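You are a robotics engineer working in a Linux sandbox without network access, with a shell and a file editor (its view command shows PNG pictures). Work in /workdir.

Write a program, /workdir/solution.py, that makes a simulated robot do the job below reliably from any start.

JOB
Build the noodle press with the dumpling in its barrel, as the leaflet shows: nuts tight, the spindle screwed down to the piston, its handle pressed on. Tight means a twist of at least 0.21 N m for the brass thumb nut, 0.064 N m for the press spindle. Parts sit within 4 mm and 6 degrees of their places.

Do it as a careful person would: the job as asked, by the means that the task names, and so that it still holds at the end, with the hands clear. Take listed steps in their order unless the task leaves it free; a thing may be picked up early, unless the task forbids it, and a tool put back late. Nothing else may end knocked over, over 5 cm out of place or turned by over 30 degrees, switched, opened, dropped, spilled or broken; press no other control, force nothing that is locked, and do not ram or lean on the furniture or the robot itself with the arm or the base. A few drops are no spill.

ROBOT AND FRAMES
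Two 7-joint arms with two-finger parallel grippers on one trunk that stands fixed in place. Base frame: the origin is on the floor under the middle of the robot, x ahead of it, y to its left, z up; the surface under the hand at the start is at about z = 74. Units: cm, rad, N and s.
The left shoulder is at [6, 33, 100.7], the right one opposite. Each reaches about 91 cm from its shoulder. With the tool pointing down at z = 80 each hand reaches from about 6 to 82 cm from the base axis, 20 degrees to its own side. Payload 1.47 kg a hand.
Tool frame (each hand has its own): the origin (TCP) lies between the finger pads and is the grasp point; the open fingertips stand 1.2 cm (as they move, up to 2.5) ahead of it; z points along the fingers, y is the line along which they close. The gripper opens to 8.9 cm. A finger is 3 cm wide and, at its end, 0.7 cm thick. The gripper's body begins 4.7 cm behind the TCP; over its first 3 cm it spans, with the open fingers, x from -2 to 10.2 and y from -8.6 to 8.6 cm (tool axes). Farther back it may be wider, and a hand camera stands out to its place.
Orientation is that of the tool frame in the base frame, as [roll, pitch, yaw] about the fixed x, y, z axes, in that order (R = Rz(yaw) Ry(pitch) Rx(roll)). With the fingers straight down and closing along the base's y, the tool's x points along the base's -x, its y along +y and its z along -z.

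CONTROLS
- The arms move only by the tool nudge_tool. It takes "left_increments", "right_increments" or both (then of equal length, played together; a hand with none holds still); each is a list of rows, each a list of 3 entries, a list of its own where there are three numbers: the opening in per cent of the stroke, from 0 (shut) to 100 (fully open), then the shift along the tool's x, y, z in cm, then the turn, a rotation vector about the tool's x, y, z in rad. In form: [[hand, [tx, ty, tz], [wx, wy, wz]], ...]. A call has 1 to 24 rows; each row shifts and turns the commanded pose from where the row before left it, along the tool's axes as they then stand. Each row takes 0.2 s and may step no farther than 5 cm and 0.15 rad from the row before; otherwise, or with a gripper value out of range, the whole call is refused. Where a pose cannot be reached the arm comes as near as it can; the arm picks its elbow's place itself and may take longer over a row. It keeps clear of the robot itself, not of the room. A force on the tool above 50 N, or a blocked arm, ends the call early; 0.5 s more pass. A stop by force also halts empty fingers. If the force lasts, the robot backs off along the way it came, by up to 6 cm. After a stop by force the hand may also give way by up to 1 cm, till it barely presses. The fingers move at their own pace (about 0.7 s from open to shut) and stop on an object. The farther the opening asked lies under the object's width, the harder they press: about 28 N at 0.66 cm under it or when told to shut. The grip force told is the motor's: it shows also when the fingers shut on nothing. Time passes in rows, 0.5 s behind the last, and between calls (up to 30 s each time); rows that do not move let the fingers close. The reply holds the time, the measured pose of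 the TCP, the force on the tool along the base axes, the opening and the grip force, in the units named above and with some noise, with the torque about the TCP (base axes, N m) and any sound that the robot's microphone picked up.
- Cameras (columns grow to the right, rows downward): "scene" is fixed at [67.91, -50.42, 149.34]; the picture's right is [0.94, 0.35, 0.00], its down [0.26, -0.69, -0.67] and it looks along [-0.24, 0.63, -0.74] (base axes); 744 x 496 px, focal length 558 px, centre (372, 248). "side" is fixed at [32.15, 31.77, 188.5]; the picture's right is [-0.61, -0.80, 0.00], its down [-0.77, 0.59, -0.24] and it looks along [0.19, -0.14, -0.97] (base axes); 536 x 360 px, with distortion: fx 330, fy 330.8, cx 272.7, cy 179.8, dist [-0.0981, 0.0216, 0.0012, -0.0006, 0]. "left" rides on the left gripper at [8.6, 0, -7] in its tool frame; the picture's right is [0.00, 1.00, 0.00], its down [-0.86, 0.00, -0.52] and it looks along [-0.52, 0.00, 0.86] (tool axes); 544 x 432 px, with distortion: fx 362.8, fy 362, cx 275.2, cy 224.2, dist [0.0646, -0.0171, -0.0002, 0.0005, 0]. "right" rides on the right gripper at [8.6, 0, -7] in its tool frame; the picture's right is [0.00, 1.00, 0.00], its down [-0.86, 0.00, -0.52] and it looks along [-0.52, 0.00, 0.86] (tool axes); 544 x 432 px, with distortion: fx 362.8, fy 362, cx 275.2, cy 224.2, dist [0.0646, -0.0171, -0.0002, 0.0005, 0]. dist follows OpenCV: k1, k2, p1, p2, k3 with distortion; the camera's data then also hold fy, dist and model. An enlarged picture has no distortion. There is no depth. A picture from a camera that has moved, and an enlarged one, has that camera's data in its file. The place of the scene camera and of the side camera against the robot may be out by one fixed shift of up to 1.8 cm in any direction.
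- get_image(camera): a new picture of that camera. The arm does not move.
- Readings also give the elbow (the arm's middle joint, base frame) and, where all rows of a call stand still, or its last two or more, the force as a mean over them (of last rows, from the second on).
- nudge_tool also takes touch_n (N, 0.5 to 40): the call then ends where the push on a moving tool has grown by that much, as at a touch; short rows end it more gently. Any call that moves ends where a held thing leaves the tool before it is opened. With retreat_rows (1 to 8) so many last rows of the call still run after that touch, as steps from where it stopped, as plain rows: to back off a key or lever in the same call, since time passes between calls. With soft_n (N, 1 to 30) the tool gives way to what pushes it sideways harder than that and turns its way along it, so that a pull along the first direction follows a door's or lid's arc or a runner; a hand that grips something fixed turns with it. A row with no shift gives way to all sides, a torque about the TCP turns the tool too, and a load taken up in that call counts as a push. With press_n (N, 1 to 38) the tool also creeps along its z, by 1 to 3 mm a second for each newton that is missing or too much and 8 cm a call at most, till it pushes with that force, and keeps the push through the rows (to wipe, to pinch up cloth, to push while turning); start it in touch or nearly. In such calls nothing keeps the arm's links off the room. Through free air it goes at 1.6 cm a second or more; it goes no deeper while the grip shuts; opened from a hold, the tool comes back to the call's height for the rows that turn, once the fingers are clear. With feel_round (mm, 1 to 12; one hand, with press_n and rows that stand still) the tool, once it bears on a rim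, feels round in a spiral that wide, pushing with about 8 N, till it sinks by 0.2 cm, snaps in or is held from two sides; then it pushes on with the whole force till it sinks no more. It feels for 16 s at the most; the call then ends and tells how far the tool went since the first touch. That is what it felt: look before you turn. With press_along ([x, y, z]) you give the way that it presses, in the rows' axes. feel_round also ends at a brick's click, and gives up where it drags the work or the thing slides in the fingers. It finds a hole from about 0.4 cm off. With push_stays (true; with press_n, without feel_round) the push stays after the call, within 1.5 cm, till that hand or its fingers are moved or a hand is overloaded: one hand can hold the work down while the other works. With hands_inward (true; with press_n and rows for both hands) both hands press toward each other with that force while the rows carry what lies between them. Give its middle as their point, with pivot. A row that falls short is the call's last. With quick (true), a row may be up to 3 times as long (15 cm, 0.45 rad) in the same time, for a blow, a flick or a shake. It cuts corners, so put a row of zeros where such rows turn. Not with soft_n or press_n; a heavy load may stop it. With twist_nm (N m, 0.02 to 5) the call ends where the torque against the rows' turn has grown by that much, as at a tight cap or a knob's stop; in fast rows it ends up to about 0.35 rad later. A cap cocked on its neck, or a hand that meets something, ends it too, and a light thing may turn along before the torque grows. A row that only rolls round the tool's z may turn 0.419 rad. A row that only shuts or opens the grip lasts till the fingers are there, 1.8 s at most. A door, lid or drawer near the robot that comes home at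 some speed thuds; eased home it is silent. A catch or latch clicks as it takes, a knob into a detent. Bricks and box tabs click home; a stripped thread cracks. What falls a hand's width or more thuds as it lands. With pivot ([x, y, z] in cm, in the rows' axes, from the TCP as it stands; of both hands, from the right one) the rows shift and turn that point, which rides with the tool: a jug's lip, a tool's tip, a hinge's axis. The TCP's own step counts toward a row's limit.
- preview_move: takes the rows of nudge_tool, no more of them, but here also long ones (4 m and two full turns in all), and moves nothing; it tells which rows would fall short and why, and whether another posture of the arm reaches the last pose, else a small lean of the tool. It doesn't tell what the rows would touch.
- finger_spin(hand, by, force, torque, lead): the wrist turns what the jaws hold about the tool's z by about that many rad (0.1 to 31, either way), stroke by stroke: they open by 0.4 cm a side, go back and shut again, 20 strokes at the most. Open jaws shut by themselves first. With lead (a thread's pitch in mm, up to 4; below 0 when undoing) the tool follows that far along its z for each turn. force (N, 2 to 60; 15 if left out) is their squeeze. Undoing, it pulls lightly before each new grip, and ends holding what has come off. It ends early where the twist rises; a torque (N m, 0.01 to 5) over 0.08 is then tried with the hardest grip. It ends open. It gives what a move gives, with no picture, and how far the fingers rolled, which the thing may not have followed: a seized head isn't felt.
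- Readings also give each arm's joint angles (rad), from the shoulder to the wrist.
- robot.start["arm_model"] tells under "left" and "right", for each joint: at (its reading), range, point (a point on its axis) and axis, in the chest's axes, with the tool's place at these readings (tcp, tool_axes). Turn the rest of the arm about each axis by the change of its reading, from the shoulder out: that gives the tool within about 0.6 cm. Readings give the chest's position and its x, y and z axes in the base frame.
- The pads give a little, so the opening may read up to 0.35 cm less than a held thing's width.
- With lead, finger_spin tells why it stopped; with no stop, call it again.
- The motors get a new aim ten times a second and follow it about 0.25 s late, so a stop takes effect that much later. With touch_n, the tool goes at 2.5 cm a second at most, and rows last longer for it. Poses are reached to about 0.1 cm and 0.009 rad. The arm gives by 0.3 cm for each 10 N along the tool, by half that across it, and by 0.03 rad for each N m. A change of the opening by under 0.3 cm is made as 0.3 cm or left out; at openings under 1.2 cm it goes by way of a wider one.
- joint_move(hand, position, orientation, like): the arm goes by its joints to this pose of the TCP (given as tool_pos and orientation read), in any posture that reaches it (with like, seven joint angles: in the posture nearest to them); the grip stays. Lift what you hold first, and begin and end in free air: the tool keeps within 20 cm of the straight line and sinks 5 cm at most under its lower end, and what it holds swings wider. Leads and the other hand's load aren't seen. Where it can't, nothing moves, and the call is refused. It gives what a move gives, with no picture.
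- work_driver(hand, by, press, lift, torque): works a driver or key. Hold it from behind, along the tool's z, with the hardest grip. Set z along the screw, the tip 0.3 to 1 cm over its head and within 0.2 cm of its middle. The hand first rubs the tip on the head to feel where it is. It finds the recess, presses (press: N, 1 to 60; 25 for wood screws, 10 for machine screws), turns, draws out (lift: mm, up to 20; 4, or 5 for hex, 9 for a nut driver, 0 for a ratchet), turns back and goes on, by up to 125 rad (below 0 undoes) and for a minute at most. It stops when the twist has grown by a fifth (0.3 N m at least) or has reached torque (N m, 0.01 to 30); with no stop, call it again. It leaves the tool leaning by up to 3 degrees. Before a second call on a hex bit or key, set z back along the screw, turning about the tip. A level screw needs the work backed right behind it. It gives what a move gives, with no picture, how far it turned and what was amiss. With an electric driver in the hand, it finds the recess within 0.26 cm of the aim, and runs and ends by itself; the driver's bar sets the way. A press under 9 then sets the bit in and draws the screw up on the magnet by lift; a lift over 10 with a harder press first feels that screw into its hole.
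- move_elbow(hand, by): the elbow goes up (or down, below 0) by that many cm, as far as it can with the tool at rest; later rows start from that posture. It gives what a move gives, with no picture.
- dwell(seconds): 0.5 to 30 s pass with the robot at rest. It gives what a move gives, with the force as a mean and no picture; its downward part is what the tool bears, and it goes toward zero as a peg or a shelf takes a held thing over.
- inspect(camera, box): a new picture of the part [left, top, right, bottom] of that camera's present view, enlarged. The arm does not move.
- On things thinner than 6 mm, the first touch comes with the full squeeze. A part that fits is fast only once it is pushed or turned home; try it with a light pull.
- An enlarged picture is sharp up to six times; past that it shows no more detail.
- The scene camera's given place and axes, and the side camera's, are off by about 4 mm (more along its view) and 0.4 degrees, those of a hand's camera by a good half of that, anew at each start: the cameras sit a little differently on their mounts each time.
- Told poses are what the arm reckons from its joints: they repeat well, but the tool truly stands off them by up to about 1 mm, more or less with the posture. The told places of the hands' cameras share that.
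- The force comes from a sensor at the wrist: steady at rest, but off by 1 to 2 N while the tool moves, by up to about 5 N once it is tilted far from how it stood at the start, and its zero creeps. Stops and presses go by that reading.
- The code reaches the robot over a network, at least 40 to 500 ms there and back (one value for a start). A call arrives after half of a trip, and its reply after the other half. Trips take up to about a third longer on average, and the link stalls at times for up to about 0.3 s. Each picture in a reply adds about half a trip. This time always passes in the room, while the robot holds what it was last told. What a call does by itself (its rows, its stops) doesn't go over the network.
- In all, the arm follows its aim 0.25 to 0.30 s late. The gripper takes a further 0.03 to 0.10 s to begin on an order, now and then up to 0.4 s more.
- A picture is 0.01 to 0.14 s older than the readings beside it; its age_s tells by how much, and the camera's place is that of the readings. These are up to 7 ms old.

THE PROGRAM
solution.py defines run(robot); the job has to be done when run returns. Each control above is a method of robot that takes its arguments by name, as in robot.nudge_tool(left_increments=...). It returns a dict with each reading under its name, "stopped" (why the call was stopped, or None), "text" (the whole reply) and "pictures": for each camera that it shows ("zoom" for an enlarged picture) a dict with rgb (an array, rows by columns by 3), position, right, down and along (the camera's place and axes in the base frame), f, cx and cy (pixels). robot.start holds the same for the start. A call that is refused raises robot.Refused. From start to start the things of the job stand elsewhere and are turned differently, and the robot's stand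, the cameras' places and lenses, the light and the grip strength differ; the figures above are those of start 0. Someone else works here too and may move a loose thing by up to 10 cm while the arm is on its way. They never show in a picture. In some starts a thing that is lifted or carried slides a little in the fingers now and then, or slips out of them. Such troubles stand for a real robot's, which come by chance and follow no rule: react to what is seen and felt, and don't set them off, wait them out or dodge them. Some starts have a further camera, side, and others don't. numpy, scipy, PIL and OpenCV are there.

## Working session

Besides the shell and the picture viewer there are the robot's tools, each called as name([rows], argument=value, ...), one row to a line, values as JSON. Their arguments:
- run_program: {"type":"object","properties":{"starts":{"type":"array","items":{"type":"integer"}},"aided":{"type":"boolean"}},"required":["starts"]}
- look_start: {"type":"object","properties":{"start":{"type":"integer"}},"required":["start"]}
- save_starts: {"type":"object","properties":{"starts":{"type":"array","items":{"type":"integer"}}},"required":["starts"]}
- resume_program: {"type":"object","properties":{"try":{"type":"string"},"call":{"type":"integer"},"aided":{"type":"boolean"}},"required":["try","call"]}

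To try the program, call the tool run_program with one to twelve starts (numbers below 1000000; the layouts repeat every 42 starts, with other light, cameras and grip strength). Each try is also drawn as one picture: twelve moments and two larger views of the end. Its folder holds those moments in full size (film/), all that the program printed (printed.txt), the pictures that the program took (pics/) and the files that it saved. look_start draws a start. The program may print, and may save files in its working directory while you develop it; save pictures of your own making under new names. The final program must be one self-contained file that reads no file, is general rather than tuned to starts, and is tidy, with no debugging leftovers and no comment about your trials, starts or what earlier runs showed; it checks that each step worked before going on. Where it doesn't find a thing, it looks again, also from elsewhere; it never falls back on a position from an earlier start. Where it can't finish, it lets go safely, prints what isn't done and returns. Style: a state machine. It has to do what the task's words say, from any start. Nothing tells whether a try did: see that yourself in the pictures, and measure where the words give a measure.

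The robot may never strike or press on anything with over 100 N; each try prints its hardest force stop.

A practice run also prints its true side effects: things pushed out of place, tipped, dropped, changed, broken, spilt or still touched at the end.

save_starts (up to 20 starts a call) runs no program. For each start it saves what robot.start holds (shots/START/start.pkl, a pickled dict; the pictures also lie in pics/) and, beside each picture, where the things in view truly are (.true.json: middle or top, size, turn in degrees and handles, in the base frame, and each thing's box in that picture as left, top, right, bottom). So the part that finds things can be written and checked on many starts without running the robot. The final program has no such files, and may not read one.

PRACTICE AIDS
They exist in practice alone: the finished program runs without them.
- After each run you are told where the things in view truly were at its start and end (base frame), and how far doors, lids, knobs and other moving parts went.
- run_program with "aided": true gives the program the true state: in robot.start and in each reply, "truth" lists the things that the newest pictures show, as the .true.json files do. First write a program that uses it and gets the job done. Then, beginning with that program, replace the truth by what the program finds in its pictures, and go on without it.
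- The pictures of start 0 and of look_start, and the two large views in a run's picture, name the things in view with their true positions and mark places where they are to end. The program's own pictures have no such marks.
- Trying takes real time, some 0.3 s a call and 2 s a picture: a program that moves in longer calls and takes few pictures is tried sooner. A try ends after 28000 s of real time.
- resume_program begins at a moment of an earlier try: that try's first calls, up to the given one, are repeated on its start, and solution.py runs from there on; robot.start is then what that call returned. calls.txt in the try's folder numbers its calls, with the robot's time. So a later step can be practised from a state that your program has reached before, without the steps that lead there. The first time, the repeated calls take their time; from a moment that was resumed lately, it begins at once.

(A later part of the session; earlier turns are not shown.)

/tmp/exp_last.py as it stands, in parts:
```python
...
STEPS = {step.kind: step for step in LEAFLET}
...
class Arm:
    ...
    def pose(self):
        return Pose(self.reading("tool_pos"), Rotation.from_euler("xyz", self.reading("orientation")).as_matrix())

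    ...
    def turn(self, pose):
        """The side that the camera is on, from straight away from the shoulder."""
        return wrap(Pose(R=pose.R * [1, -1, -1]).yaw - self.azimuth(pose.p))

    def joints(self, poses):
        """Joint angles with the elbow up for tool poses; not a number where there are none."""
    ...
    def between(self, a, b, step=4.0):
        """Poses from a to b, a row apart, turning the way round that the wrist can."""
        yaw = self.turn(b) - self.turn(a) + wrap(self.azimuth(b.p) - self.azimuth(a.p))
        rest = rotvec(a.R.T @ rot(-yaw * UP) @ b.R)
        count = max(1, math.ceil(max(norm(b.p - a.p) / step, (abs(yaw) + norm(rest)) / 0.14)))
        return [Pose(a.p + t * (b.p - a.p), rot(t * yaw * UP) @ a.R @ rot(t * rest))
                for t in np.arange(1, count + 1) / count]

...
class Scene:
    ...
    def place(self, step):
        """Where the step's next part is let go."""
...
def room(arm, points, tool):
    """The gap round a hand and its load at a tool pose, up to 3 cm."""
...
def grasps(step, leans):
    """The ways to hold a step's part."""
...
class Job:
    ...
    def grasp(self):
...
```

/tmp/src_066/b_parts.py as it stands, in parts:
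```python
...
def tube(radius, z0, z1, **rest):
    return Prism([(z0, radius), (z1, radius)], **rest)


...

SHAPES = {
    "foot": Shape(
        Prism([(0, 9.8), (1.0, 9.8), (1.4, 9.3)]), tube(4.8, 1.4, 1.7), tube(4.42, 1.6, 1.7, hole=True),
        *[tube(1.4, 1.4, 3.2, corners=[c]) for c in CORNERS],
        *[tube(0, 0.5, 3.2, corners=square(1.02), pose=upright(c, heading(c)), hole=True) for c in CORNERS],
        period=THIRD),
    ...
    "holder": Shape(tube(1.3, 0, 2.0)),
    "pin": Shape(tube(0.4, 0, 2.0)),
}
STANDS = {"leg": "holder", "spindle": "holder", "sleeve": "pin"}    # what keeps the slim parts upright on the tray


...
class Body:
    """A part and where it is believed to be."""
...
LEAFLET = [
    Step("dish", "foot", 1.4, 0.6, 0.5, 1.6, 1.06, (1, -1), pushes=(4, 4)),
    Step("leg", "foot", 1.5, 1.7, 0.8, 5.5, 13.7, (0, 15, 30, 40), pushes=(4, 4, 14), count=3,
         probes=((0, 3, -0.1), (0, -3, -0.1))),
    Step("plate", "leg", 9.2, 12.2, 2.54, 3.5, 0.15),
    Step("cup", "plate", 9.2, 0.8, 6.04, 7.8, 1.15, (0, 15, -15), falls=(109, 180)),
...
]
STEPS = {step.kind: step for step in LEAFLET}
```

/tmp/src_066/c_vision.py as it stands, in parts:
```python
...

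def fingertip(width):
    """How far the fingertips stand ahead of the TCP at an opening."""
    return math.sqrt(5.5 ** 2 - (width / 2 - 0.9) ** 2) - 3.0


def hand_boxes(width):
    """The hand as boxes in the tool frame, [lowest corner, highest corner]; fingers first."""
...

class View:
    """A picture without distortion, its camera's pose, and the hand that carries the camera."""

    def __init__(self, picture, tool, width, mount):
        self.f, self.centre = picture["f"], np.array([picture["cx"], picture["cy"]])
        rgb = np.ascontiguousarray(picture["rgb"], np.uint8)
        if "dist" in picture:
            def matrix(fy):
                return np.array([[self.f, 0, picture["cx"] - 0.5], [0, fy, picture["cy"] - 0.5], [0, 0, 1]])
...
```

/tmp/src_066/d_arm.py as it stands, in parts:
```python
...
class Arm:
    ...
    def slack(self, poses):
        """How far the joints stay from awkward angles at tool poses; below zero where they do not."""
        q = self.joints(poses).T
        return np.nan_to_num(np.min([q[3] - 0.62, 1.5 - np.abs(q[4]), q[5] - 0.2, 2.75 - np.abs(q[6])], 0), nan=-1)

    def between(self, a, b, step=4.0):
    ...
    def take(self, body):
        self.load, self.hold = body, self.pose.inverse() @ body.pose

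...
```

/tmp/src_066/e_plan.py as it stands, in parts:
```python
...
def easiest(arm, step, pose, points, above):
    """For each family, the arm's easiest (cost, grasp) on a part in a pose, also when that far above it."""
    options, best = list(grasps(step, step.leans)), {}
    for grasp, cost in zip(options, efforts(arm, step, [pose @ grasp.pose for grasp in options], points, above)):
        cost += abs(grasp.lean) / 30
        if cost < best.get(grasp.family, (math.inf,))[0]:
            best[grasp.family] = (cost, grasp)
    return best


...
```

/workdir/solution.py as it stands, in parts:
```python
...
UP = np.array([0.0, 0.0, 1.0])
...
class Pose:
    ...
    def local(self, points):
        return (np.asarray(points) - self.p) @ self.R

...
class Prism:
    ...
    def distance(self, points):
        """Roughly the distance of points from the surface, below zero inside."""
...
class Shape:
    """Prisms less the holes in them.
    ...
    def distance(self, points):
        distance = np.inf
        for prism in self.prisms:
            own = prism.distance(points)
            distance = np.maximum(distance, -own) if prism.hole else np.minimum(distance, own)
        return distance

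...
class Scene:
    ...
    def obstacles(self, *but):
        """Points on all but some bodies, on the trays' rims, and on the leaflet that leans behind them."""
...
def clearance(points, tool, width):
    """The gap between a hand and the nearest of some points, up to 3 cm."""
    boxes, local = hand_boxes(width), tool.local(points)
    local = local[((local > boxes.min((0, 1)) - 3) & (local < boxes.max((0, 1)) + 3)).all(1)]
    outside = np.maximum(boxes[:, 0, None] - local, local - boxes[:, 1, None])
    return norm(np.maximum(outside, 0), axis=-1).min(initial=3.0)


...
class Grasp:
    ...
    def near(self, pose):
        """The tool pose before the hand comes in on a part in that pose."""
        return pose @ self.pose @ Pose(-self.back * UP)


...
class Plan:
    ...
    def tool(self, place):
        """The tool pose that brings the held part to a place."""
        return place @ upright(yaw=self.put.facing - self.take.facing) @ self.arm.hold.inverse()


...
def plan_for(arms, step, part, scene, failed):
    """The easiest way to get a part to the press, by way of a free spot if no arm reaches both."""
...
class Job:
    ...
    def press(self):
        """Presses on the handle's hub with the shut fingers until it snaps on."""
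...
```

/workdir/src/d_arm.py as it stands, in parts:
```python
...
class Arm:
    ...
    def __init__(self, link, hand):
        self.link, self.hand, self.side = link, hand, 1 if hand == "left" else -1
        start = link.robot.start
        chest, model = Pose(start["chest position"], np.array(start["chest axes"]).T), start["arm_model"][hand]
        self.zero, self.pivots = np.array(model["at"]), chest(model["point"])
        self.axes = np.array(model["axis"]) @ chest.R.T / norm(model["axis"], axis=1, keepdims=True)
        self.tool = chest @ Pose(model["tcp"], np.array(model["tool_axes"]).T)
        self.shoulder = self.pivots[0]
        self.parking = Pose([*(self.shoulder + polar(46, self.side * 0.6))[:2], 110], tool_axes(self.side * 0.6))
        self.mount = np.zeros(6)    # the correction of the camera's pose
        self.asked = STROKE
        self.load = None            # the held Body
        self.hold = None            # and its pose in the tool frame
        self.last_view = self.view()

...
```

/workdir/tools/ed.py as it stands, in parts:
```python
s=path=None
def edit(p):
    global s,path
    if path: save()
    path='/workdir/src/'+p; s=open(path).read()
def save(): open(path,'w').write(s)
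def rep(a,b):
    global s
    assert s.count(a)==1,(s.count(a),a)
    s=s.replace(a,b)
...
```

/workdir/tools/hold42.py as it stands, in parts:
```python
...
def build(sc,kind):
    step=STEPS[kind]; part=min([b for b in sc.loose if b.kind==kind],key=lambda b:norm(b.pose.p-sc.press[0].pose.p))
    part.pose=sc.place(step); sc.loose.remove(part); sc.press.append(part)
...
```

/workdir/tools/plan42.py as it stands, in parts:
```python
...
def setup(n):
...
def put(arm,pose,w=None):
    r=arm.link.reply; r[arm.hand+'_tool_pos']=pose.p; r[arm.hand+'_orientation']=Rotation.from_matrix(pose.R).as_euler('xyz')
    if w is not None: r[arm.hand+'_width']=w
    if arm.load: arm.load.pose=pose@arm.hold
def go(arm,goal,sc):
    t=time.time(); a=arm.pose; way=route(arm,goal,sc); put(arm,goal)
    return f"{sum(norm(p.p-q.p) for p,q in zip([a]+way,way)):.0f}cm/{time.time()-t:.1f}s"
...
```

```bash
cd /workdir; cat > /tmp/q.py <<'EOF'
from hold42 import *
for n in map(int,sys.argv[1:]):
    link,arms,sc=setup(n); L,R=arms
    for k in ('dish','leg','leg'): build(sc,k)
    leg=[b for b in sc.loose if b.kind=='leg'][0]
    step=replace(STEPS['leg'],tips=12); place=sc.place(step)
    print(n, place.p.round(), leg.pose.p.round())
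    for P,name in ((leg.pose,'take'),(place,'put')):
      for lean in (70,80):
        G=sorted(grasps(step,[lean]),key=lambda g:R.turn(P@g.pose)); T=[P@g.pose for g in G]; Q=R.joints(T)
        print('  ',name,lean,' '.join(f"[{math.degrees(R.turn(t)):.0f}: {q[3]:.1f} {q[4]:.1f} {q[5]:.1f} {q[6]:.1f}]" for t,q in zip(T,Q) if 25<R.turn(t)*57.3<110))
print(link.robot.start['arm_model']['right']['range'])
EOF
PYTHONPATH=tools:$PYTHONPATH python3 /tmp/q.py 0 1 7 10 17
```

```text
0 [58. 19. 76.] [72. -8. 74.]
   take 70 [25: 1.8 2.2 0.6 -2.5] [40: 1.7 1.8 0.9 -2.3] [55: 1.5 1.5 1.1 -2.2] [70: 1.2 1.3 1.4 -2.1] [85: nan nan nan nan] [100: nan nan nan nan]
   take 80 [25: 1.9 2.4 0.9 -2.7] [40: 1.8 2.0 1.0 -2.5] [55: 1.5 1.7 1.2 -2.3] [70: 1.2 1.4 1.5 -2.2] [85: nan nan nan nan] [100: nan nan nan nan]
   put 70 [30: 1.7 2.0 0.7 -2.4] [45: 1.6 1.7 0.9 -2.2] [61: 1.3 1.4 1.2 -2.1] [76: 0.8 1.2 1.5 -2.0] [91: nan nan nan nan] [106: nan nan nan nan]
   put 80 [30: 1.7 2.2 0.9 -2.6] [45: 1.6 1.8 1.1 -2.4] [61: 1.3 1.6 1.3 -2.2] [76: 0.7 1.4 1.6 -2.0] [91: nan nan nan nan] [106: nan nan nan nan]
1 [53.  4. 76.] [ 67. -24.  74.]
   take 70 [37: 2.1 2.0 0.9 -2.5] [52: 2.0 1.6 1.1 -2.4] [67: 1.7 1.4 1.3 -2.3] [82: 1.4 1.2 1.5 -2.3] [97: 0.9 1.0 1.8 -2.2]
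   take 80 [37: 2.1 2.1 1.1 -2.7] [52: 2.0 1.7 1.2 -2.5] [67: 1.7 1.5 1.4 -2.4] [82: 1.4 1.3 1.7 -2.3] [97: 0.8 1.2 1.9 -2.2]
   put 70 [37: 2.2 1.9 0.9 -2.5] [52: 2.1 1.6 1.1 -2.4] [68: 1.8 1.3 1.3 -2.3] [83: 1.5 1.1 1.5 -2.3] [98: 1.1 1.0 1.8 -2.3]
   put 80 [37: 2.2 2.1 1.1 -2.7] [52: 2.1 1.7 1.3 -2.5] [68: 1.8 1.4 1.4 -2.4] [83: 1.5 1.2 1.7 -2.4] [98: 1.0 1.1 1.9 -2.2]
7 [48. 14. 76.] [ 62. -14.  74.]
   take 70 [26: 2.3 2.3 0.8 -2.7] [41: 2.2 1.9 1.0 -2.5] [57: 2.0 1.5 1.1 -2.4] [72: 1.7 1.3 1.4 -2.3] [87: 1.4 1.1 1.6 -2.3] [102: 1.0 1.0 1.9 -2.2]
   take 80 [26: 2.3 2.3 1.0 -2.8] [41: 2.2 2.0 1.2 -2.7] [57: 2.0 1.6 1.3 -2.5] [72: 1.7 1.4 1.5 -2.4] [87: 1.4 1.2 1.7 -2.3] [102: 0.8 1.1 2.0 -2.2]
   put 70 [27: 2.1 2.2 0.7 -2.6] [42: 2.0 1.8 0.9 -2.4] [57: 1.9 1.5 1.1 -2.3] [72: 1.6 1.3 1.4 -2.3] [87: 1.2 1.1 1.6 -2.2] [102: nan nan nan nan]
   put 80 [27: 2.2 2.3 1.0 -2.7] [42: 2.1 1.9 1.1 -2.6] [57: 1.9 1.6 1.3 -2.5] [72: 1.6 1.4 1.5 -2.4] [88: 1.2 1.2 1.8 -2.2] [102: nan nan nan nan]
10 [46. 19. 76.] [62. -8. 74.]
   take 70 [37: 2.1 2.0 0.9 -2.5] [52: 2.0 1.6 1.1 -2.4] [67: 1.7 1.4 1.3 -2.3] [82: 1.4 1.2 1.5 -2.3] [97: 1.0 1.0 1.8 -2.2]
   take 80 [37: 2.2 2.1 1.1 -2.7] [52: 2.0 1.7 1.3 -2.5] [67: 1.7 1.5 1.4 -2.4] [82: 1.4 1.3 1.7 -2.3] [97: 0.9 1.1 1.9 -2.2]
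   put 70 [35: 2.0 2.0 0.8 -2.4] [50: 1.8 1.6 1.0 -2.3] [66: 1.6 1.4 1.3 -2.2] [81: 1.2 1.2 1.5 -2.2] [96: nan nan nan nan]
   put 80 [35: 2.0 2.1 1.0 -2.6] [50: 1.8 1.8 1.2 -2.5] [66: 1.6 1.5 1.4 -2.3] [81: 1.2 1.3 1.6 -2.2] [96: nan nan nan nan]
17 [52.  4. 76.] [ 67. -24.  74.]
   take 70 [37: 2.1 2.0 0.9 -2.5] [52: 2.0 1.6 1.1 -2.4] [67: 1.7 1.4 1.3 -2.3] [82: 1.4 1.2 1.5 -2.3] [97: 0.9 1.0 1.8 -2.2]
   take 80 [37: 2.1 2.1 1.1 -2.7] [52: 2.0 1.7 1.2 -2.5] [67: 1.7 1.5 1.4 -2.4] [82: 1.4 1.3 1.7 -2.3] [97: 0.8 1.2 1.9 -2.2]
   put 70 [25: 2.3 2.3 0.7 -2.7] [40: 2.2 1.9 0.9 -2.5] [55: 2.0 1.5 1.1 -2.4] [70: 1.8 1.3 1.3 -2.3] [86: 1.5 1.1 1.6 -2.3] [101: 1.0 1.0 1.9 -2.2]
   put 80 [25: 2.3 2.4 1.0 -2.8] [40: 2.2 2.0 1.1 -2.6] [55: 2.0 1.7 1.3 -2.5] [71: 1.8 1.4 1.5 -2.4] [86: 1.4 1.2 1.7 -2.3] [101: 0.9 1.1 2.0 -2.2]
[[-3.05433, 3.05433], [-2.02458, 2.05949], [-3.05433, 3.05433], [-0.05236, 3.15905], [-3.05433, 3.05433], [-1.65806, 3.10669], [-3.05433, 3.05433]]
```

```bash
cd /workdir; ls runs | tail -30 | tr '\n' ' '; echo; grep -h -A32 "^ALIGN plate" runs/063_start144/log.txt | cut -c1-220 | head -60
```

```text
066_start177 066_start178 066_start179 067_start145 068_start145 069_start1 069_start10 069_start17 069_start18 069_start20 069_start23 069_start26 069_start27 069_start3 069_start33 069_start5 069_start7 070_start145 071_start1 071_start10 071_start17 071_start18 071_start2 071_start20 071_start23 071_start26 071_start27 071_start3 071_start5 071_start7 
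ALIGN plate call 117 t 252 
   #118 [256.0] L nudge 16  p[ 61.8   20.7  104.36] f[ 0.   0.  -4.2] t[ 0.14 -0.09  0.  ] w2.48 g27.5 q[-0.33  1.38 -0.38] 
   #119 [256.0] L get_i   p[ 61.8   20.7  104.36] f[ 0.   0.  -4.2] t[ 0.14 -0.09  0.  ] w2.48 g27.5 q[-0.33  1.38 -0.38] 
      track plate d[ 0.09  0.03 -0.03] r[0.08 0.08 0.29] -> [ 59.96  17.29 101.76] yaw 0.3 like 0.84
      track foot+ d[ 0.03 -0.01 -0.  ] r[0.   0.   0.34] -> [61.31 19.97 74.  ] yaw 0.2 like 0.62
      fit leg+ d[ 0.01 -0.01 -0.  ] r[0. 0. 0.] -> [68.51 19.98 75.5 ] top [68.51 19.98 95.4 ] yaw 0.2 like 0.67
   #120 [261.0] L nudge 18 {'touch_n': 7} p[63.25 23.35 98.83] f[-0.1  0.7 -4. ] t[ 0.04 -0.09  0.  ] w2.48 g27.9 q[-0.33  1.5  -0.44] 
   #121 [261.0] L get_i   p[63.25 23.35 98.83] f[-0.1  0.7 -4. ] t[ 0.04 -0.09  0.  ] w2.48 g27.9 q[-0.33  1.5  -0.44] 
      track plate d[-0.07  0.01  0.04] r[-0.06  0.22  0.06] -> [61.33 19.98 96.24] yaw -0.1 like 0.82
SEAT plate call 121 t 261 
   #122 [262.5] L nudge 3 {'touch_n': 7} p[63.22 23.34 98.53] f[-0.3  0.7 -4.1] t[ 0.04 -0.13  0.  ] w2.48 g27.5 q[-0.33  1.51 -0.44] 
   #123 [266.3] L nudge 16 {'touch_n': 5} p[63.22 23.35 96.97] f[-0.1  0.4 -4.1] t[ 0.1  -0.09  0.  ] w2.48 g28.1 q[-0.32  1.55 -0.44] 
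   #124 [271.2] L nudge 21 {'touch_n': 10} p[63.21 23.36 86.42] f[-0.1  0.7 -4.1] t[ 0.08 -0.07 -0.03] w2.48 g27.7 q[-0.29  1.72 -0.46] 
   #125 [274.4] L nudge 16 {'touch_n': 8} p[63.21 23.39 85.79] f[-0.5  0.7 -2.1] t[ 0.03 -0.05 -0.03] w2.48 g28.1 q[-0.28  1.72 -0.47] stopped in row 13 (left hand): the force on the tool changed by as much as was asked;
      gap 0.03
RELEASE plate call 125 t 274 
   #126 [276.5] L nudge 6  p[63.18 23.33 88.93] f[-0.4  0.5 -0.1] t[-0.07 -0.05 -0.01] w3.47 g0.1 q[-0.29  1.69 -0.46] 
CHECK plate call 126 t 276 
   #127 [276.5] L get_i   p[63.18 23.33 88.93] f[-0.4  0.5 -0.1] t[-0.07 -0.05 -0.01] w3.47 g0.1 q[-0.29  1.69 -0.46] 
   #128 [278.8] L nudge 7  p[63.66 16.87 98.86] f[0.  0.5 0. ] t[-0.08  0.01  0.  ] w3.47 g0.0 q[-0.19  1.39 -0.71] 
   #129 [278.8] L get_i   p[63.66 16.87 98.86] f[0.  0.5 0. ] t[-0.08  0.01  0.  ] w3.47 g0.0 q[-0.19  1.39 -0.71] 
      track foot+ d[-0.01  0.02 -0.  ] r[ 0.    0.   -0.05] -> [61.3  19.99 74.  ] yaw 0.1 like 0.74
      fit plate d[ 0.01  0.   -0.01] r[0.2 0.2 0. ] -> [61.32 19.99 83.19] top [61.32 19.99 83.99] yaw 0.1 like 0.87
CHOOSE cup call 129 t 279 
REACH cup call 129 t 279 left lean 0 facing 60->300 
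   #130 [281.3] L nudge 1  p[63.65 16.89 98.84] f[-0.3  0.7  0.2] t[-0.11 -0.03  0.  ] w7.75 g0.0 q[-0.19  1.39 -0.71] 
   #131 [285.4] L nudge 17  p[60.92 38.4  84.37] f[0.1 0.5 0.5] t[-0.08  0.02  0.  ] w7.75 g0.0 q[-0.55  1.86  0.74] 
   #132 [285.4] L get_i   p[60.92 38.4  84.37] f[0.1 0.5 0.5] t[-0.08  0.02  0.  ] w7.75 g0.0 q[-0.55  1.86  0.74] 
      track cup d[-0.    0.03  0.  ] r[0. 0. 0.] -> [61.   38.38 74.4 ] yaw 0.0 like 0.91
   #133 [286.9] L nudge 3  p[61.03 38.34 81.37] f[-0.3  0.7  0.4] t[-0.11 -0.04  0.  ] w7.75 g0.1 q[-0.53  1.87  0.72] 
   #134 [286.9] L get_i   p[61.03 38.34 81.37] f[-0.3  0.7  0.4] t[-0.11 -0.04  0.  ] w7.75 g0.1 q[-0.53  1.87  0.72] 
      track cup d[0.06 0.03 0.  ] r[0. 0. 0.] -> [61.06 38.41 74.4 ] yaw 0.0 like 0.90
GRASP cup call 134 t 287 
```

```bash
cd /workdir; cat tools/ed.py; cat tools/build.py; grep -h "track leg " runs/063_start14[4-9]/log.txt | head -40 | cut -c1-150
```

```text
s=path=None
def edit(p):
    global s,path
    if path: save()
    path='/workdir/src/'+p; s=open(path).read()
def save(): open(path,'w').write(s)
def rep(a,b):
    global s
    assert s.count(a)==1,(s.count(a),a)
    s=s.replace(a,b)
def between(a,b,new):
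    global s
    assert s.count(a)==1,(s.count(a),a)
    i=s.index(a); j=s.index(b,i); s=s[:i]+new+s[j:]
"""build.py [final] [resume=RUN:CALL[:STATE]] [stop=STATE:N] [max=N] [exp=FILE]"""
import sys,glob,pickle,base64
a=dict(x.split('=') if '=' in x else (x,1) for x in sys.argv[1:])
s=''.join(open(f).read() for f in sorted(glob.glob('/workdir/src/[a-y]_*.py')))
if 'final' not in a:
    res=None
    if 'resume' in a:
        run,call,*st=a['resume'].split(':'); d=f'/workdir/runs/{run}'
        sn=[x for x in pickle.load(open(d+'/state.pkl','rb'))['snaps'] if x[0]==int(call) and (not st or x[1]==st[0])][0]
        res=(sn[0],sn[1],base64.b64encode(sn[3]).decode()); print('resume',d,sn[:3])
    stop=(a['stop'].split(':')[0],int(a['stop'].split(':')[1])) if 'stop' in a else None
    s+=f"\nRESUME={res!r}\nSTOP={stop!r}\nMAXTROUBLE={int(a.get('max',99))}\n"+open('/workdir/dev/z_debug.py').read()
    if 'exp' in a: s+=open(a['exp']).read()
open('/workdir/solution.py','w').write(s); compile(s,'s','exec'); print(len(s.split('\n')),'lines')
      track leg d[-0.01  0.09  0.  ] r[0. 0. 0.] -> [72.26  1.53 74.5 ] yaw 0.0 like 0.51
      track leg d[-0.01  0.    0.  ] r[0. 0. 0.] -> [72.25  1.53 74.5 ] yaw 0.0 like 0.55
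      track leg d[0.14 0.04 0.01] r[-0.24 -0.1   0.01] -> [70.08 22.81 82.78] yaw 0.1 like 0.75
      track leg d[-0.08 -0.   -0.  ] r[-0.11  0.28  0.  ] -> [68.46 19.96 78.11] yaw -0.5 like 0.70
      track leg d[-0.02 -0.01 -0.07] r[-0.08  0.2  -0.  ] -> [68.43 20.   75.43] yaw -0.1 like 0.65
      track leg d[-0.04  0.04  0.  ] r[0. 0. 0.] -> [72.21 -6.02 74.5 ] yaw 0.0 like 0.79
      track leg d[-0.02 -0.07  0.  ] r[0. 0. 0.] -> [72.19 -6.09 74.5 ] yaw 0.0 like 0.62
      track leg d[ 0.18  0.04 -0.  ] r[ 0.44 -0.2  -0.01] -> [52.69 29.4  82.74] yaw 119.9 like 0.57
      track leg d[-0.05  0.01  0.02] r[-0.11  0.28 -0.  ] -> [57.57 26.27 78.14] yaw 119.8 like 0.59
      track leg d[ 0.08 -0.08  0.01] r[-0.61 -0.51  0.  ] -> [57.75 26.21 75.51] yaw 120.0 like 0.50
      track leg d[-0.04  0.03  0.19] r[-0.25 -0.44  0.  ] -> [68.44 20.08 75.69] yaw -0.0 like 0.57
      track leg d[0.07 0.04 0.  ] r[0. 0. 0.] -> [ 72.31 -13.52  74.5 ] yaw 0.0 like 0.55
      track leg d[-0.03  0.01  0.  ] r[0. 0. 0.] -> [ 72.28 -13.52  74.5 ] yaw 0.0 like 0.58
      track leg d[-0.08 -0.01 -0.01] r[-0.05  0.02  0.  ] -> [57.46 13.73 82.84] yaw 60.0 like 0.58
      track leg d[-0.03  0.01  0.01] r[-0.11  0.02  0.  ] -> [57.71 13.74 78.17] yaw 60.5 like 0.61
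      track leg d[ 0.05 -0.01  0.09] r[ 0.51 -0.53  0.  ] -> [57.71 13.74 75.59] yaw -120.2 like 0.59
      track leg d[-0.02  0.03  0.  ] r[ 0.28  0.14 -0.  ] -> [57.68 26.26 75.5 ] yaw 119.8 like 0.50
      track leg d[-0.01  0.01  0.03] r[-0.01  0.08  0.  ] -> [68.46 19.96 75.53] yaw -0.2 like 0.53
      track leg d[0.03 0.23 0.  ] r[0. 0. 0.] -> [57.24  6.68 74.5 ] yaw 0.0 like 0.50
      track leg d[ 0.01 -0.01  0.  ] r[0. 0. 0.] -> [57.25  6.67 74.5 ] yaw 0.0 like 0.49
      track leg d[0.05 0.1  0.  ] r[ 0.17 -0.26 -0.  ] -> [51.52 20.62 82.74] yaw 89.4 like 0.65
      track leg d[ 0.03 -0.01  0.  ] r[ 0.16 -0.18 -0.  ] -> [52.64 24.75 78.14] yaw 89.8 like 0.69
      track leg d[-0.1  -0.03 -0.42] r[ 0.36 -0.34  0.  ] -> [52.54 24.65 75.08] yaw -0.2 like 0.69
      track leg d[0.   0.23 0.  ] r[0. 0. 0.] -> [57.22 -0.81 74.5 ] yaw 0.0 like 0.44
      track leg d[ 0.06 -0.04  0.  ] r[0. 0. 0.] -> [57.28 -0.85 74.5 ] yaw 0.0 like 0.41
      track leg d[ 0.04  0.03 -0.  ] r[-0.2  -0.23 -0.  ] -> [37.67 29.86 82.68] yaw 29.7 like 0.69
      track leg d[ 0.   -0.01  0.  ] r[-0.1  -0.21 -0.  ] -> [41.91 30.98 78.21] yaw 30.1 like 0.58
      track leg d[-0.07 -0.   -0.06] r[-0.09  0.22 -0.  ] -> [41.8  30.99 75.44] yaw 119.6 like 0.61
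      track leg d[0.07 0.03 0.  ] r[ 0.21 -0.42  0.  ] -> [52.7  24.71 75.5 ] yaw -0.4 like 0.44
      track leg d[0.01 0.07 0.  ] r[0. 0. 0.] -> [57.22 -8.48 74.5 ] yaw 0.0 like 0.35
      track leg d[-0.01 -0.04  0.  ] r[0. 0. 0.] -> [57.21 -8.52 74.5 ] yaw 0.0 like 0.43
      track leg d[-0.06 -0.12  0.  ] r[-0.26  0.02 -0.  ] -> [41.63 18.36 82.69] yaw 59.8 like 0.52
      track leg d[ 0.    0.05 -0.  ] r[-0.17 -0.03 -0.  ] -> [41.84 18.32 78.13] yaw 59.8 like 0.54
      track leg d[-0.04 -0.07 -0.11] r[ 0.03 -0.02 -0.  ] -> [41.73 18.29 75.39] yaw -120.6 like 0.47
      track leg d[-0.01  0.02 -0.05] r[0.1  0.05 0.  ] -> [41.89 30.85 75.45] yaw 119.4 like 0.50
      track leg d[-0.    0.03 -0.02] r[0.09 0.24 0.  ] -> [52.63 24.51 75.48] yaw -0.6 like 0.49
      track leg d[ 0.03 -0.1   0.  ] r[0. 0. 0.] -> [62.28  1.44 74.5 ] yaw 0.0 like 0.56
      track leg d[0.01 0.02 0.  ] r[0. 0. 0.] -> [62.29  1.46 74.5 ] yaw 0.0 like 0.63
      track leg d[ 0.02 -0.02  0.  ] r[-0.38 -0.11 -0.  ] -> [51.73 21.43 82.74] yaw 2.4 like 0.71
      track leg d[-0.    0.04  0.  ] r[-0.29 -0.15 -0.  ] -> [56.14 20.44 78.19] yaw 2.4 like 0.71
```

```bash
cd /workdir; cp -r src dev/src_066; cp solution.py dev/final_066.py; cat > /tmp/e1.py <<'EOF'
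import ed
from ed import *
# the hand's model moves to the parts
edit('c_vision.py')
i=ed.s.index('def fingertip(width)'); j=ed.s.index('class View:')
hand=ed.s[i:j]; ed.s=ed.s[:i]+ed.s[j:]
edit('b_parts.py')
rep('SHAPES = {\n', hand+'SHAPES = {\n')
rep('''    "pin": Shape(tube(0.4, 0, 2.0)),
''','''    "pin": Shape(tube(0.4, 0, 2.0)),
    "hand": Shape(*[tube(0, z0, z1, corners=[(x0, y0), (x1, y0), (x1, y1), (x0, y1)])
                    for (x0, y0, z0), (x1, y1, z1) in hand_boxes(0.8)]),
''')
rep('''STEPS = {step.kind: step for step in LEAFLET}
''','''STEPS = {step.kind: step for step in LEAFLET}
# Three loose legs can rattle each other out of their sockets. So the last one is taken from the side,
# with its top free, and is held until the other hand has the plate round all three.
LAST_LEG = replace(STEPS["leg"], tips=12.0, leans=(75,))
THREADED = 2.5      # how far the plate is then down the legs
''')
edit('d_arm.py')
rep('''        return np.nan_to_num(np.min([q[3] - 0.62, 1.5 - np.abs(q[4]), q[5] - 0.2, 2.75 - np.abs(q[6])], 0), nan=-1)
''','''        slacks = [q[3] - 0.62, np.maximum(1.5, q[5] + 0.8) - np.abs(q[4]), q[5] - 0.2, 2.75 - np.abs(q[6])]
        return np.nan_to_num(np.min(slacks, 0), nan=-1)
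''')
save()
EOF
PYTHONPATH=tools:$PYTHONPATH python3 /tmp/e1.py
cat > /tmp/q.py <<'EOF'
from hold42 import *
import collections
for n in map(int,sys.argv[1:]):
    link,arms,sc=setup(n); L,R=arms
    for a in arms: put(a,a.parking)
    for k in ('dish','leg','leg'): build(sc,k)
    leg=[b for b in sc.loose if b.kind=='leg'][0]; plate=[b for b in sc.loose if b.kind=='plate'][0]
    step=LAST_LEG; place=sc.place(step); out=f"{n:2d} "
    try:
        pl=plan_for(arms,step,leg,sc,[]); a=pl.arm; o=arms[a is arms[0]]
        put(a,a.pose,step.opening); r1=go(a,pl.take.near(leg.pose)+3*UP,sc); r1=go(a,pl.take.near(leg.pose),sc); put(a,leg.pose@pl.take.pose,step.width); a.take(leg)
        pts=sc.obstacles(leg); g1=clearance(pts,a.pose,step.opening); s1=a.slack([a.pose])[0]; f1=math.degrees(a.turn(a.pose))
        put(a,a.pose+3.5*UP); r2=go(a,pl.tool(place)+(step.entry+3.5+step.sag)*UP,sc); put(a,pl.tool(place))
        out+=f"{a.hand} turn {f1:4.0f} {math.degrees(a.turn(a.pose)):4.0f} gap {g1:.1f} {clearance(pts,a.pose,step.opening):.1f} slack {s1:.2f} {a.slack([a.pose])[0]:.2f} {r2} | "
        a.load=None; sc.loose.remove(leg); sc.press.append(leg); leg.pose=place
        hand=Body('hand',a.pose); st=STEPS['plate']
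        pp=plan_for([o],st,plate,sc,[]); P=sc.place(st)
        gaps={}
        for g in grasps(st,(0,)):
            gaps[round(math.degrees(g.facing))]=round(min(clearance(hand.skin,(P+(st.entry+h)*UP)@g.pose,st.width) for h in(-THREADED,0,3.5)),1) if o.slack([P@g.pose,(P+16*UP)@g.pose]).min()>0 else None
        pg=min(SHAPES['plate'].distance((P+(st.entry+h)*UP).local(hand.skin)).min() for h in(0,1,2,3.5,5))
        out+=f"plate {'RELAY' if pp.spot else ''} facing {math.degrees(pp.put.facing):.0f} {list(gaps.values())} plategap {pg:.1f} {SHAPES['plate'].distance((P+(st.entry-THREADED)*UP).local(hand.skin)).min():.1f}"
    except Trouble as e: out+=f'!!! {e}'
    print(out.replace('np.float64',''),flush=True)
EOF
(PYTHONPATH=tools:$PYTHONPATH python3 /tmp/q.py $(seq 0 20) > /tmp/q1.txt 2>&1 &  sleep 3; PYTHONPATH=tools:$PYTHONPATH python3 /tmp/q.py $(seq 21 41) > /tmp/q2.txt 2>&1; wait); cat /tmp/q1.txt /tmp/q2.txt
```

```text
 0 !!! the right hand finds no free way
 1 !!! the right hand finds no free way
 2 !!! the right hand finds no free way
 3 !!! the right hand finds no free way
 4 !!! the right hand finds no free way
 5 !!! the right hand finds no free way
 6 !!! the right hand finds no free way
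 7 !!! the right hand finds no free way
 8 !!! the right hand finds no free way
 9 !!! the right hand finds no free way
10 right turn  -84  -56 gap 2.7 3.0 slack 0.46 0.39 42cm/0.1s | plate  facing 330 [(3.0), (1.9), (3.0), (0.8), (1.9), (3.0)] plategap 3.0 1.4
11 !!! the right hand finds no free way
12 !!! the right hand finds no free way
13 !!! the right hand finds no free way
14 !!! the right hand finds no free way
15 !!! the right hand finds no free way
16 !!! the right hand finds no free way
17 !!! the right hand finds no free way
18 !!! the right hand finds no free way
19 left turn   70  114 gap 3.0 3.0 slack 0.47 0.09 41cm/0.1s | !!! no hand can bring the plate to the press
20 !!! the right hand finds no free way
21 !!! the right hand finds no free way
22 !!! the right hand finds no free way
23 !!! the right hand finds no free way
24 !!! the right hand finds no free way
25 !!! the right hand finds no free way
26 !!! the right hand finds no free way
27 !!! the right hand finds no free way
28 left turn   61  110 gap 1.8 3.0 slack 0.55 0.18 41cm/0.1s | !!! no hand can bring the plate to the press
29 !!! the right hand finds no free way
30 !!! the right hand finds no free way
31 !!! the right hand finds no free way
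32 !!! the right hand finds no free way
33 right turn   81  -76 gap 2.5 2.7 slack 0.27 0.27 65cm/0.6s | plate  facing 330 [(3.0), (0.0), None, (2.7), (0.0), (3.0)] plategap 1.6 0.1
34 !!! the right hand finds no free way
35 !!! the right hand finds no free way
36 !!! the right hand finds no free way
37 left turn   61  102 gap 3.0 3.0 slack 0.52 0.25 41cm/0.1s | !!! no hand can bring the plate to the press
38 !!! the right hand finds no free way
39 !!! the right hand finds no free way
40 left turn   61  110 gap 1.8 3.0 slack 0.55 0.18 41cm/0.1s | !!! no hand can bring the plate to the press
41 !!! the right hand finds no free way
```

```bash
cd /workdir; cat > /tmp/q2.py <<'EOF'
from hold42 import *
for n in map(int,sys.argv[1:]):
    link,arms,sc=setup(n); L,R=arms
    for a in arms: put(a,a.parking)
    for k in ('dish','leg','leg'): build(sc,k)
    leg=[b for b in sc.loose if b.kind=='leg'][0]
    step=LAST_LEG; place=sc.place(step)
    pl=plan_for(arms,step,leg,sc,[]); a=pl.arm
    put(a,a.pose,step.opening); goal=pl.take.near(leg.pose)+3*UP
    print(n,a.hand,'turn',a.turn(goal)*57.3,a.turn(place@pl.put.pose)*57.3,'room',room(a,sc.obstacles(),goal),'slack',a.slack([goal]))
    P=a.between(a.pose,goal); print(a.slack(P)); print(a.joints(P)[:,3:])
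EOF
PYTHONPATH=tools:$PYTHONPATH python3 /tmp/q2.py 0 1
```

```text
0 right turn -73.90620990514884 60.562911211011176 room 3.0 slack [0.602]
[1.139 1.01  0.889 0.78  0.689 0.624 0.593 0.601 0.643 0.698 0.696 0.719 0.645 0.601 0.585 0.602]
[[ 1.881 -0.008  1.339  0.1  ]
 [ 2.014 -0.036  1.21   0.217]
 [ 2.126 -0.088  1.089  0.357]
 [ 2.216 -0.169  0.98   0.522]
 [ 2.281 -0.282  0.889  0.715]
 [ 2.319 -0.424  0.824  0.933]
 [ 2.327 -0.587  0.793  1.165]
 [ 2.307 -0.75   0.801  1.396]
 [ 2.261 -0.896  0.843  1.607]
 [ 2.194 -1.013  0.911  1.785]
 [ 2.108 -1.1    0.996  1.925]
 [ 2.003 -1.164  1.089  2.031]
 [ 1.877 -1.21   1.187  2.105]
 [ 1.728 -1.246  1.287  2.149]
 [ 1.55  -1.278  1.388  2.165]
 [ 1.331 -1.312  1.489  2.148]]
1 right turn 91.4128936227253 -69.1265349812031 room 3.0 slack [0.554]
[1.177 1.103 1.018 0.936 0.857 0.782 0.714 0.657 0.611 0.582 0.57  0.578 0.605 0.648 0.705 0.757 0.791 0.743 0.678 0.626 0.588 0.561 0.548 0.55  0.547]
[[ 1.797  0.003  1.389 -0.06 ]
 [ 1.867  0.013  1.303 -0.126]
 [ 1.932  0.031  1.218 -0.197]
 [ 1.993  0.058  1.136 -0.277]
 [ 2.049  0.096  1.057 -0.367]
 [ 2.098  0.146  0.982 -0.467]
 [ 2.141  0.21   0.914 -0.58 ]
 [ 2.175  0.287  0.857 -0.706]
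 [ 2.2    0.378  0.811 -0.844]
 [ 2.215  0.481  0.782 -0.994]
 [ 2.218  0.589  0.77  -1.15 ]
 [ 2.212  0.698  0.778 -1.307]
 [ 2.195  0.799  0.805 -1.458]
 [ 2.17   0.887  0.848 -1.598]
 [ 2.136  0.96   0.905 -1.724]
 [ 2.093  1.016  0.973 -1.834]
 [ 2.042  1.058  1.049 -1.928]
 [ 1.981  1.086  1.13  -2.007]
 [ 1.91   1.104  1.215 -2.072]
 [ 1.827  1.114  1.303 -2.124]
 [ 1.732  1.119  1.394 -2.162]
 [ 1.623  1.119  1.487 -2.189]
 [ 1.496  1.12   1.583 -2.202]
 [ 1.348  1.123  1.683 -2.2  ]
 [ 1.167  1.132  1.789 -2.179]]
```

```bash
cd /workdir; cat > /tmp/e2.py <<'EOF'
import ed
from ed import *
edit('e_plan.py')
rep('''        cost += abs(grasp.lean) / 30
        if cost < best''','''        cost += abs(grasp.lean) / 30
        if step is LAST_LEG and arm.side * arm.turn(pose @ grasp.pose) > 0:
            continue    # a level hand keeps to its own side, which leaves the press free for the other
        if cost < best''')
save()
EOF
PYTHONPATH=tools:$PYTHONPATH python3 /tmp/e2.py; sed -i 's/pl=plan_for(arms,step,leg,sc,\[\]); a=pl.arm; o=/pl=plan_for([R],step,leg,sc,[]); a=pl.arm; o=/' /tmp/q.py
(PYTHONPATH=tools:$PYTHONPATH python3 /tmp/q.py $(seq 0 20) > /tmp/q1.txt 2>&1 &  sleep 3; PYTHONPATH=tools:$PYTHONPATH python3 /tmp/q.py $(seq 21 41) > /tmp/q2.txt 2>&1; wait); cat /tmp/q1.txt /tmp/q2.txt
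```

```text
 0 !!! no hand can bring the leg to the press
 1 right turn   52   83 gap 3.0 3.0 slack 0.27 0.42 42cm/0.1s | plate  facing 330 [(1.9), (3.0), None, (1.9), (0.8), (3.0)] plategap 3.0 1.4
 2 right turn   48   82 gap 3.0 3.0 slack 0.13 0.50 42cm/0.1s | plate  facing 330 [(1.9), (3.0), None, (1.9), (0.8), (3.0)] plategap 3.0 1.4
 3 !!! no hand can bring the leg to the press
 4 !!! no hand can bring the leg to the press
 5 !!! no hand can bring the leg to the press
 6 right turn   52   79 gap 3.0 3.0 slack 0.27 0.37 43cm/0.1s | plate  facing 330 [(1.9), (3.0), None, (1.9), (0.8), (3.0)] plategap 3.0 1.4
 7 !!! no hand can bring the leg to the press
 8 right turn   47   79 gap 3.0 3.0 slack 0.12 0.47 42cm/0.1s | plate  facing 270 [(1.9), (3.0), None, (1.9), (0.8), (3.0)] plategap 3.0 1.4
 9 !!! no hand can bring the leg to the press
10 right turn   52   81 gap 2.7 3.0 slack 0.27 0.56 42cm/0.1s | plate  facing 330 [(0.8), (3.0), (3.0), (0.8), (1.7), (3.0)] plategap 2.1 1.4
11 right turn   52   84 gap 3.0 3.0 slack 0.27 0.41 42cm/0.1s | plate  facing 330 [(1.9), (3.0), None, (1.9), (0.8), (3.0)] plategap 3.0 1.4
12 right turn   46   76 gap 3.0 3.0 slack 0.11 0.38 42cm/0.1s | plate  facing 270 [(1.9), (3.0), None, (1.9), (0.8), (3.0)] plategap 3.0 1.4
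13 !!! no hand can bring the leg to the press
14 right turn   47   79 gap 3.0 3.0 slack 0.12 0.47 42cm/0.1s | plate  facing 330 [(1.9), (3.0), None, (1.9), (0.8), (3.0)] plategap 3.0 1.4
15 right turn   48   83 gap 3.0 3.0 slack 0.13 0.46 42cm/0.1s | plate  facing 270 [(1.9), (3.0), None, (1.9), (0.8), (3.0)] plategap 3.0 1.4
16 !!! no hand can bring the leg to the press
17 right turn   52   86 gap 3.0 3.0 slack 0.27 0.43 42cm/0.1s | plate  facing 270 [(1.9), (3.0), None, (1.9), (0.8), (3.0)] plategap 3.0 1.4
18 !!! no hand can bring the leg to the press
19 !!! no hand can bring the leg to the press
20 !!! no hand can bring the leg to the press
21 right turn   46   76 gap 3.0 3.0 slack 0.11 0.38 42cm/0.1s | plate  facing 330 [(1.9), (3.0), None, (1.9), (0.8), (3.0)] plategap 3.0 1.4
22 right turn   47   79 gap 3.0 3.0 slack 0.12 0.47 42cm/0.1s | plate  facing 330 [(1.9), (3.0), None, (1.9), (0.8), (3.0)] plategap 3.0 1.4
23 right turn   51   81 gap 3.0 3.0 slack 0.22 0.53 42cm/0.1s | plate  facing 330 [(1.9), (3.0), None, (1.9), (0.8), (3.0)] plategap 3.0 1.4
24 !!! no hand can bring the leg to the press
25 !!! no hand can bring the leg to the press
26 !!! no hand can bring the leg to the press
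27 right turn   48   82 gap 3.0 3.0 slack 0.13 0.50 42cm/0.1s | plate  facing 330 [(1.9), (3.0), None, (1.9), (0.8), (3.0)] plategap 3.0 1.4
28 right turn   45   72 gap 3.0 3.0 slack 0.12 0.31 42cm/0.1s | plate  facing 330 [(1.9), (3.0), None, (1.9), (0.8), (3.0)] plategap 3.0 1.4
29 right turn   52   83 gap 3.0 3.0 slack 0.27 0.42 42cm/0.1s | plate  facing 330 [(1.9), (3.0), None, (1.9), (0.8), (3.0)] plategap 3.0 1.4
30 right turn   50   81 gap 2.7 3.0 slack 0.20 0.52 42cm/0.1s | plate  facing 330 [(0.8), (3.0), (3.0), (0.8), (1.7), (3.0)] plategap 2.1 1.4
31 right turn   51   83 gap 3.0 3.0 slack 0.21 0.35 41cm/0.1s | plate  facing 330 [(1.9), (3.0), None, (1.9), (0.8), (3.0)] plategap 3.0 1.4
32 !!! no hand can bring the leg to the press
33 right turn   50   76 gap 3.0 3.0 slack 0.14 0.27 42cm/0.1s | plate  facing 330 [(1.9), (3.0), None, (1.9), (0.8), (3.0)] plategap 3.0 1.4
34 !!! no hand can bring the leg to the press
35 !!! no hand can bring the leg to the press
36 right turn   46   75 gap 3.0 3.0 slack 0.11 0.36 42cm/0.1s | plate  facing 330 [(1.9), (3.0), None, (1.9), (0.8), (3.0)] plategap 3.0 1.4
37 !!! no hand can bring the leg to the press
38 !!! no hand can bring the leg to the press
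39 right turn   48   82 gap 3.0 3.0 slack 0.13 0.50 42cm/0.1s | plate  facing 330 [(1.9), (3.0), None, (1.9), (0.8), (3.0)] plategap 3.0 1.4
40 right turn   45   72 gap 3.0 3.0 slack 0.12 0.31 42cm/0.1s | plate  facing 330 [(1.9), (3.0), None, (1.9), (0.8), (3.0)] plategap 3.0 1.4
41 !!! no hand can bring the leg to the press
```

```bash
cd /workdir; sed -i 's/np.maximum(1.5, q\[5\] + 0.8)/np.maximum(1.5, 2 * q[5] + 0.3)/' src/d_arm.py
(PYTHONPATH=tools:$PYTHONPATH python3 /tmp/q.py $(seq 0 20) > /tmp/q1.txt 2>&1 &  sleep 3; PYTHONPATH=tools:$PYTHONPATH python3 /tmp/q.py $(seq 21 41) > /tmp/q2.txt 2>&1; wait); cat /tmp/q1.txt /tmp/q2.txt
```

```text
 0 !!! no hand can bring the leg to the press
 1 right turn   52   83 gap 3.0 3.0 slack 0.28 0.42 42cm/0.1s | plate  facing 330 [(1.9), (3.0), None, (1.9), (0.8), (3.0)] plategap 3.0 1.4
 2 right turn   48   82 gap 3.0 3.0 slack 0.35 0.50 42cm/0.1s | plate  facing 330 [(1.9), (3.0), None, (1.9), (0.8), (3.0)] plategap 3.0 1.4
 3 !!! no hand can bring the leg to the press
 4 right turn   37   70 gap 3.0 3.0 slack 0.15 0.49 42cm/0.1s | plate  facing 330 [(1.9), (3.0), (3.0), (1.9), (0.8), (3.0)] plategap 3.0 1.4
 5 right turn   40   74 gap 3.0 3.0 slack 0.24 0.42 41cm/0.1s | plate  facing 330 [(1.9), (3.0), (3.0), (1.9), (0.8), (3.0)] plategap 3.0 1.4
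 6 right turn   52   79 gap 3.0 3.0 slack 0.28 0.37 43cm/0.1s | plate  facing 330 [(1.9), (3.0), None, (1.9), (0.8), (3.0)] plategap 3.0 1.4
 7 right turn   41   72 gap 3.0 3.0 slack 0.17 0.43 42cm/0.1s | plate  facing 330 [(1.9), (3.0), None, (1.9), (0.8), (3.0)] plategap 3.0 1.4
 8 right turn   47   79 gap 3.0 3.0 slack 0.26 0.47 42cm/0.1s | plate  facing 270 [(1.9), (3.0), None, (1.9), (0.8), (3.0)] plategap 3.0 1.4
 9 right turn   40   69 gap 3.0 3.0 slack 0.10 0.36 42cm/0.1s | plate  facing 330 [(1.9), (3.0), None, (1.9), (0.8), (3.0)] plategap 3.0 1.4
10 right turn   37   66 gap 3.0 3.0 slack 0.15 0.46 42cm/0.1s | plate  facing 330 [(1.9), (3.0), (3.0), (1.9), (0.8), (3.0)] plategap 3.0 1.4
11 right turn   52   84 gap 3.0 3.0 slack 0.28 0.41 42cm/0.1s | plate  facing 330 [(1.9), (3.0), None, (1.9), (0.8), (3.0)] plategap 3.0 1.4
12 right turn   46   76 gap 3.0 3.0 slack 0.18 0.38 42cm/0.1s | plate  facing 270 [(1.9), (3.0), None, (1.9), (0.8), (3.0)] plategap 3.0 1.4
13 right turn   39   76 gap 3.0 2.9 slack 0.23 0.51 41cm/0.1s | plate  facing 30 [(1.9), (3.0), None, (1.9), (0.8), (3.0)] plategap 3.0 1.4
14 right turn   47   79 gap 3.0 3.0 slack 0.26 0.47 42cm/0.1s | plate  facing 330 [(1.9), (3.0), None, (1.9), (0.8), (3.0)] plategap 3.0 1.4
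15 right turn   48   83 gap 3.0 3.0 slack 0.35 0.46 42cm/0.1s | plate  facing 270 [(1.9), (3.0), None, (1.9), (0.8), (3.0)] plategap 3.0 1.4
16 right turn   44   76 gap 3.0 3.0 slack 0.33 0.56 43cm/0.1s | plate  facing 330 [(1.9), (3.0), None, (1.9), (0.8), (3.0)] plategap 3.0 1.4
17 right turn   52   86 gap 3.0 3.0 slack 0.28 0.43 42cm/0.1s | plate  facing 270 [(1.9), (3.0), None, (1.9), (0.8), (3.0)] plategap 3.0 1.4
18 right turn   44   79 gap 3.0 3.0 slack 0.33 0.37 42cm/0.1s | plate  facing 330 [(1.9), (3.0), None, (1.9), (0.8), (3.0)] plategap 3.0 1.4
19 right turn   35   66 gap 3.0 3.0 slack 0.08 0.39 42cm/0.1s | plate  facing 330 [(1.9), (3.0), (3.0), (1.9), (0.8), (3.0)] plategap 3.0 1.4
20 right turn   41   73 gap 3.0 3.0 slack 0.17 0.41 43cm/0.1s | plate  facing 330 [(1.9), (3.0), None, (1.9), (0.8), (3.0)] plategap 3.0 1.4
21 right turn   46   76 gap 3.0 3.0 slack 0.19 0.38 42cm/0.1s | plate  facing 330 [(1.9), (3.0), None, (1.9), (0.8), (3.0)] plategap 3.0 1.4
22 right turn   47   79 gap 3.0 3.0 slack 0.26 0.47 42cm/0.1s | plate  facing 330 [(1.9), (3.0), None, (1.9), (0.8), (3.0)] plategap 3.0 1.4
23 right turn   51   81 gap 3.0 3.0 slack 0.37 0.53 42cm/0.1s | plate  facing 330 [(1.9), (3.0), None, (1.9), (0.8), (3.0)] plategap 3.0 1.4
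24 right turn   44   78 gap 3.0 3.0 slack 0.33 0.42 42cm/0.1s | plate  facing 330 [(1.9), (3.0), None, (1.9), (0.8), (3.0)] plategap 3.0 1.4
25 right turn   38   73 gap 3.0 3.0 slack 0.14 0.54 41cm/0.1s | plate  facing 270 [None, (3.0), None, None, (0.3), (3.0)] plategap 3.0 1.4
26 right turn   37   70 gap 3.0 3.0 slack 0.15 0.49 42cm/0.1s | plate  facing 330 [(1.9), (3.0), (3.0), (1.9), (0.8), (3.0)] plategap 3.0 1.4
27 right turn   48   82 gap 3.0 3.0 slack 0.35 0.50 42cm/0.1s | plate  facing 330 [(1.9), (3.0), None, (1.9), (0.8), (3.0)] plategap 3.0 1.4
28 right turn   45   72 gap 3.0 3.0 slack 0.12 0.31 42cm/0.1s | plate  facing 330 [(1.9), (3.0), None, (1.9), (0.8), (3.0)] plategap 3.0 1.4
29 right turn   52   83 gap 3.0 3.0 slack 0.28 0.42 42cm/0.1s | plate  facing 330 [(1.9), (3.0), None, (1.9), (0.8), (3.0)] plategap 3.0 1.4
30 right turn   35   66 gap 3.0 3.0 slack 0.08 0.43 41cm/0.1s | plate  facing 330 [(1.9), (3.0), (3.0), (1.9), (0.8), (3.0)] plategap 3.0 1.4
31 right turn   51   83 gap 3.0 3.0 slack 0.21 0.35 41cm/0.1s | plate  facing 330 [(1.9), (3.0), None, (1.9), (0.8), (3.0)] plategap 3.0 1.4
32 !!! no hand can bring the leg to the press
33 right turn   50   76 gap 3.0 3.0 slack 0.14 0.27 42cm/0.1s | plate  facing 330 [(1.9), (3.0), None, (1.9), (0.8), (3.0)] plategap 3.0 1.4
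34 right turn   38   73 gap 3.0 3.0 slack 0.14 0.54 41cm/0.1s | plate  facing 270 [None, (3.0), None, None, (0.3), (3.0)] plategap 3.0 1.4
35 right turn   35   67 gap 3.0 2.9 slack 0.08 0.41 41cm/0.1s | plate  facing 330 [(1.9), (3.0), None, (1.9), (0.8), (3.0)] plategap 3.0 1.4
36 right turn   46   75 gap 3.0 3.0 slack 0.18 0.36 42cm/0.1s | plate  facing 330 [(1.9), (3.0), None, (1.9), (0.8), (3.0)] plategap 3.0 1.4
37 !!! no hand can bring the leg to the press
38 !!! no hand can bring the leg to the press
39 right turn   48   82 gap 3.0 3.0 slack 0.35 0.50 42cm/0.1s | plate  facing 330 [(1.9), (3.0), None, (1.9), (0.8), (3.0)] plategap 3.0 1.4
40 right turn   45   72 gap 3.0 3.0 slack 0.12 0.31 42cm/0.1s | plate  facing 330 [(1.9), (3.0), None, (1.9), (0.8), (3.0)] plategap 3.0 1.4
41 right turn   39   73 gap 3.0 3.0 slack 0.23 0.57 42cm/0.1s | plate  facing 30 [(1.9), (3.0), (3.0), (1.9), (0.8), (3.0)] plategap 3.0 1.4
```

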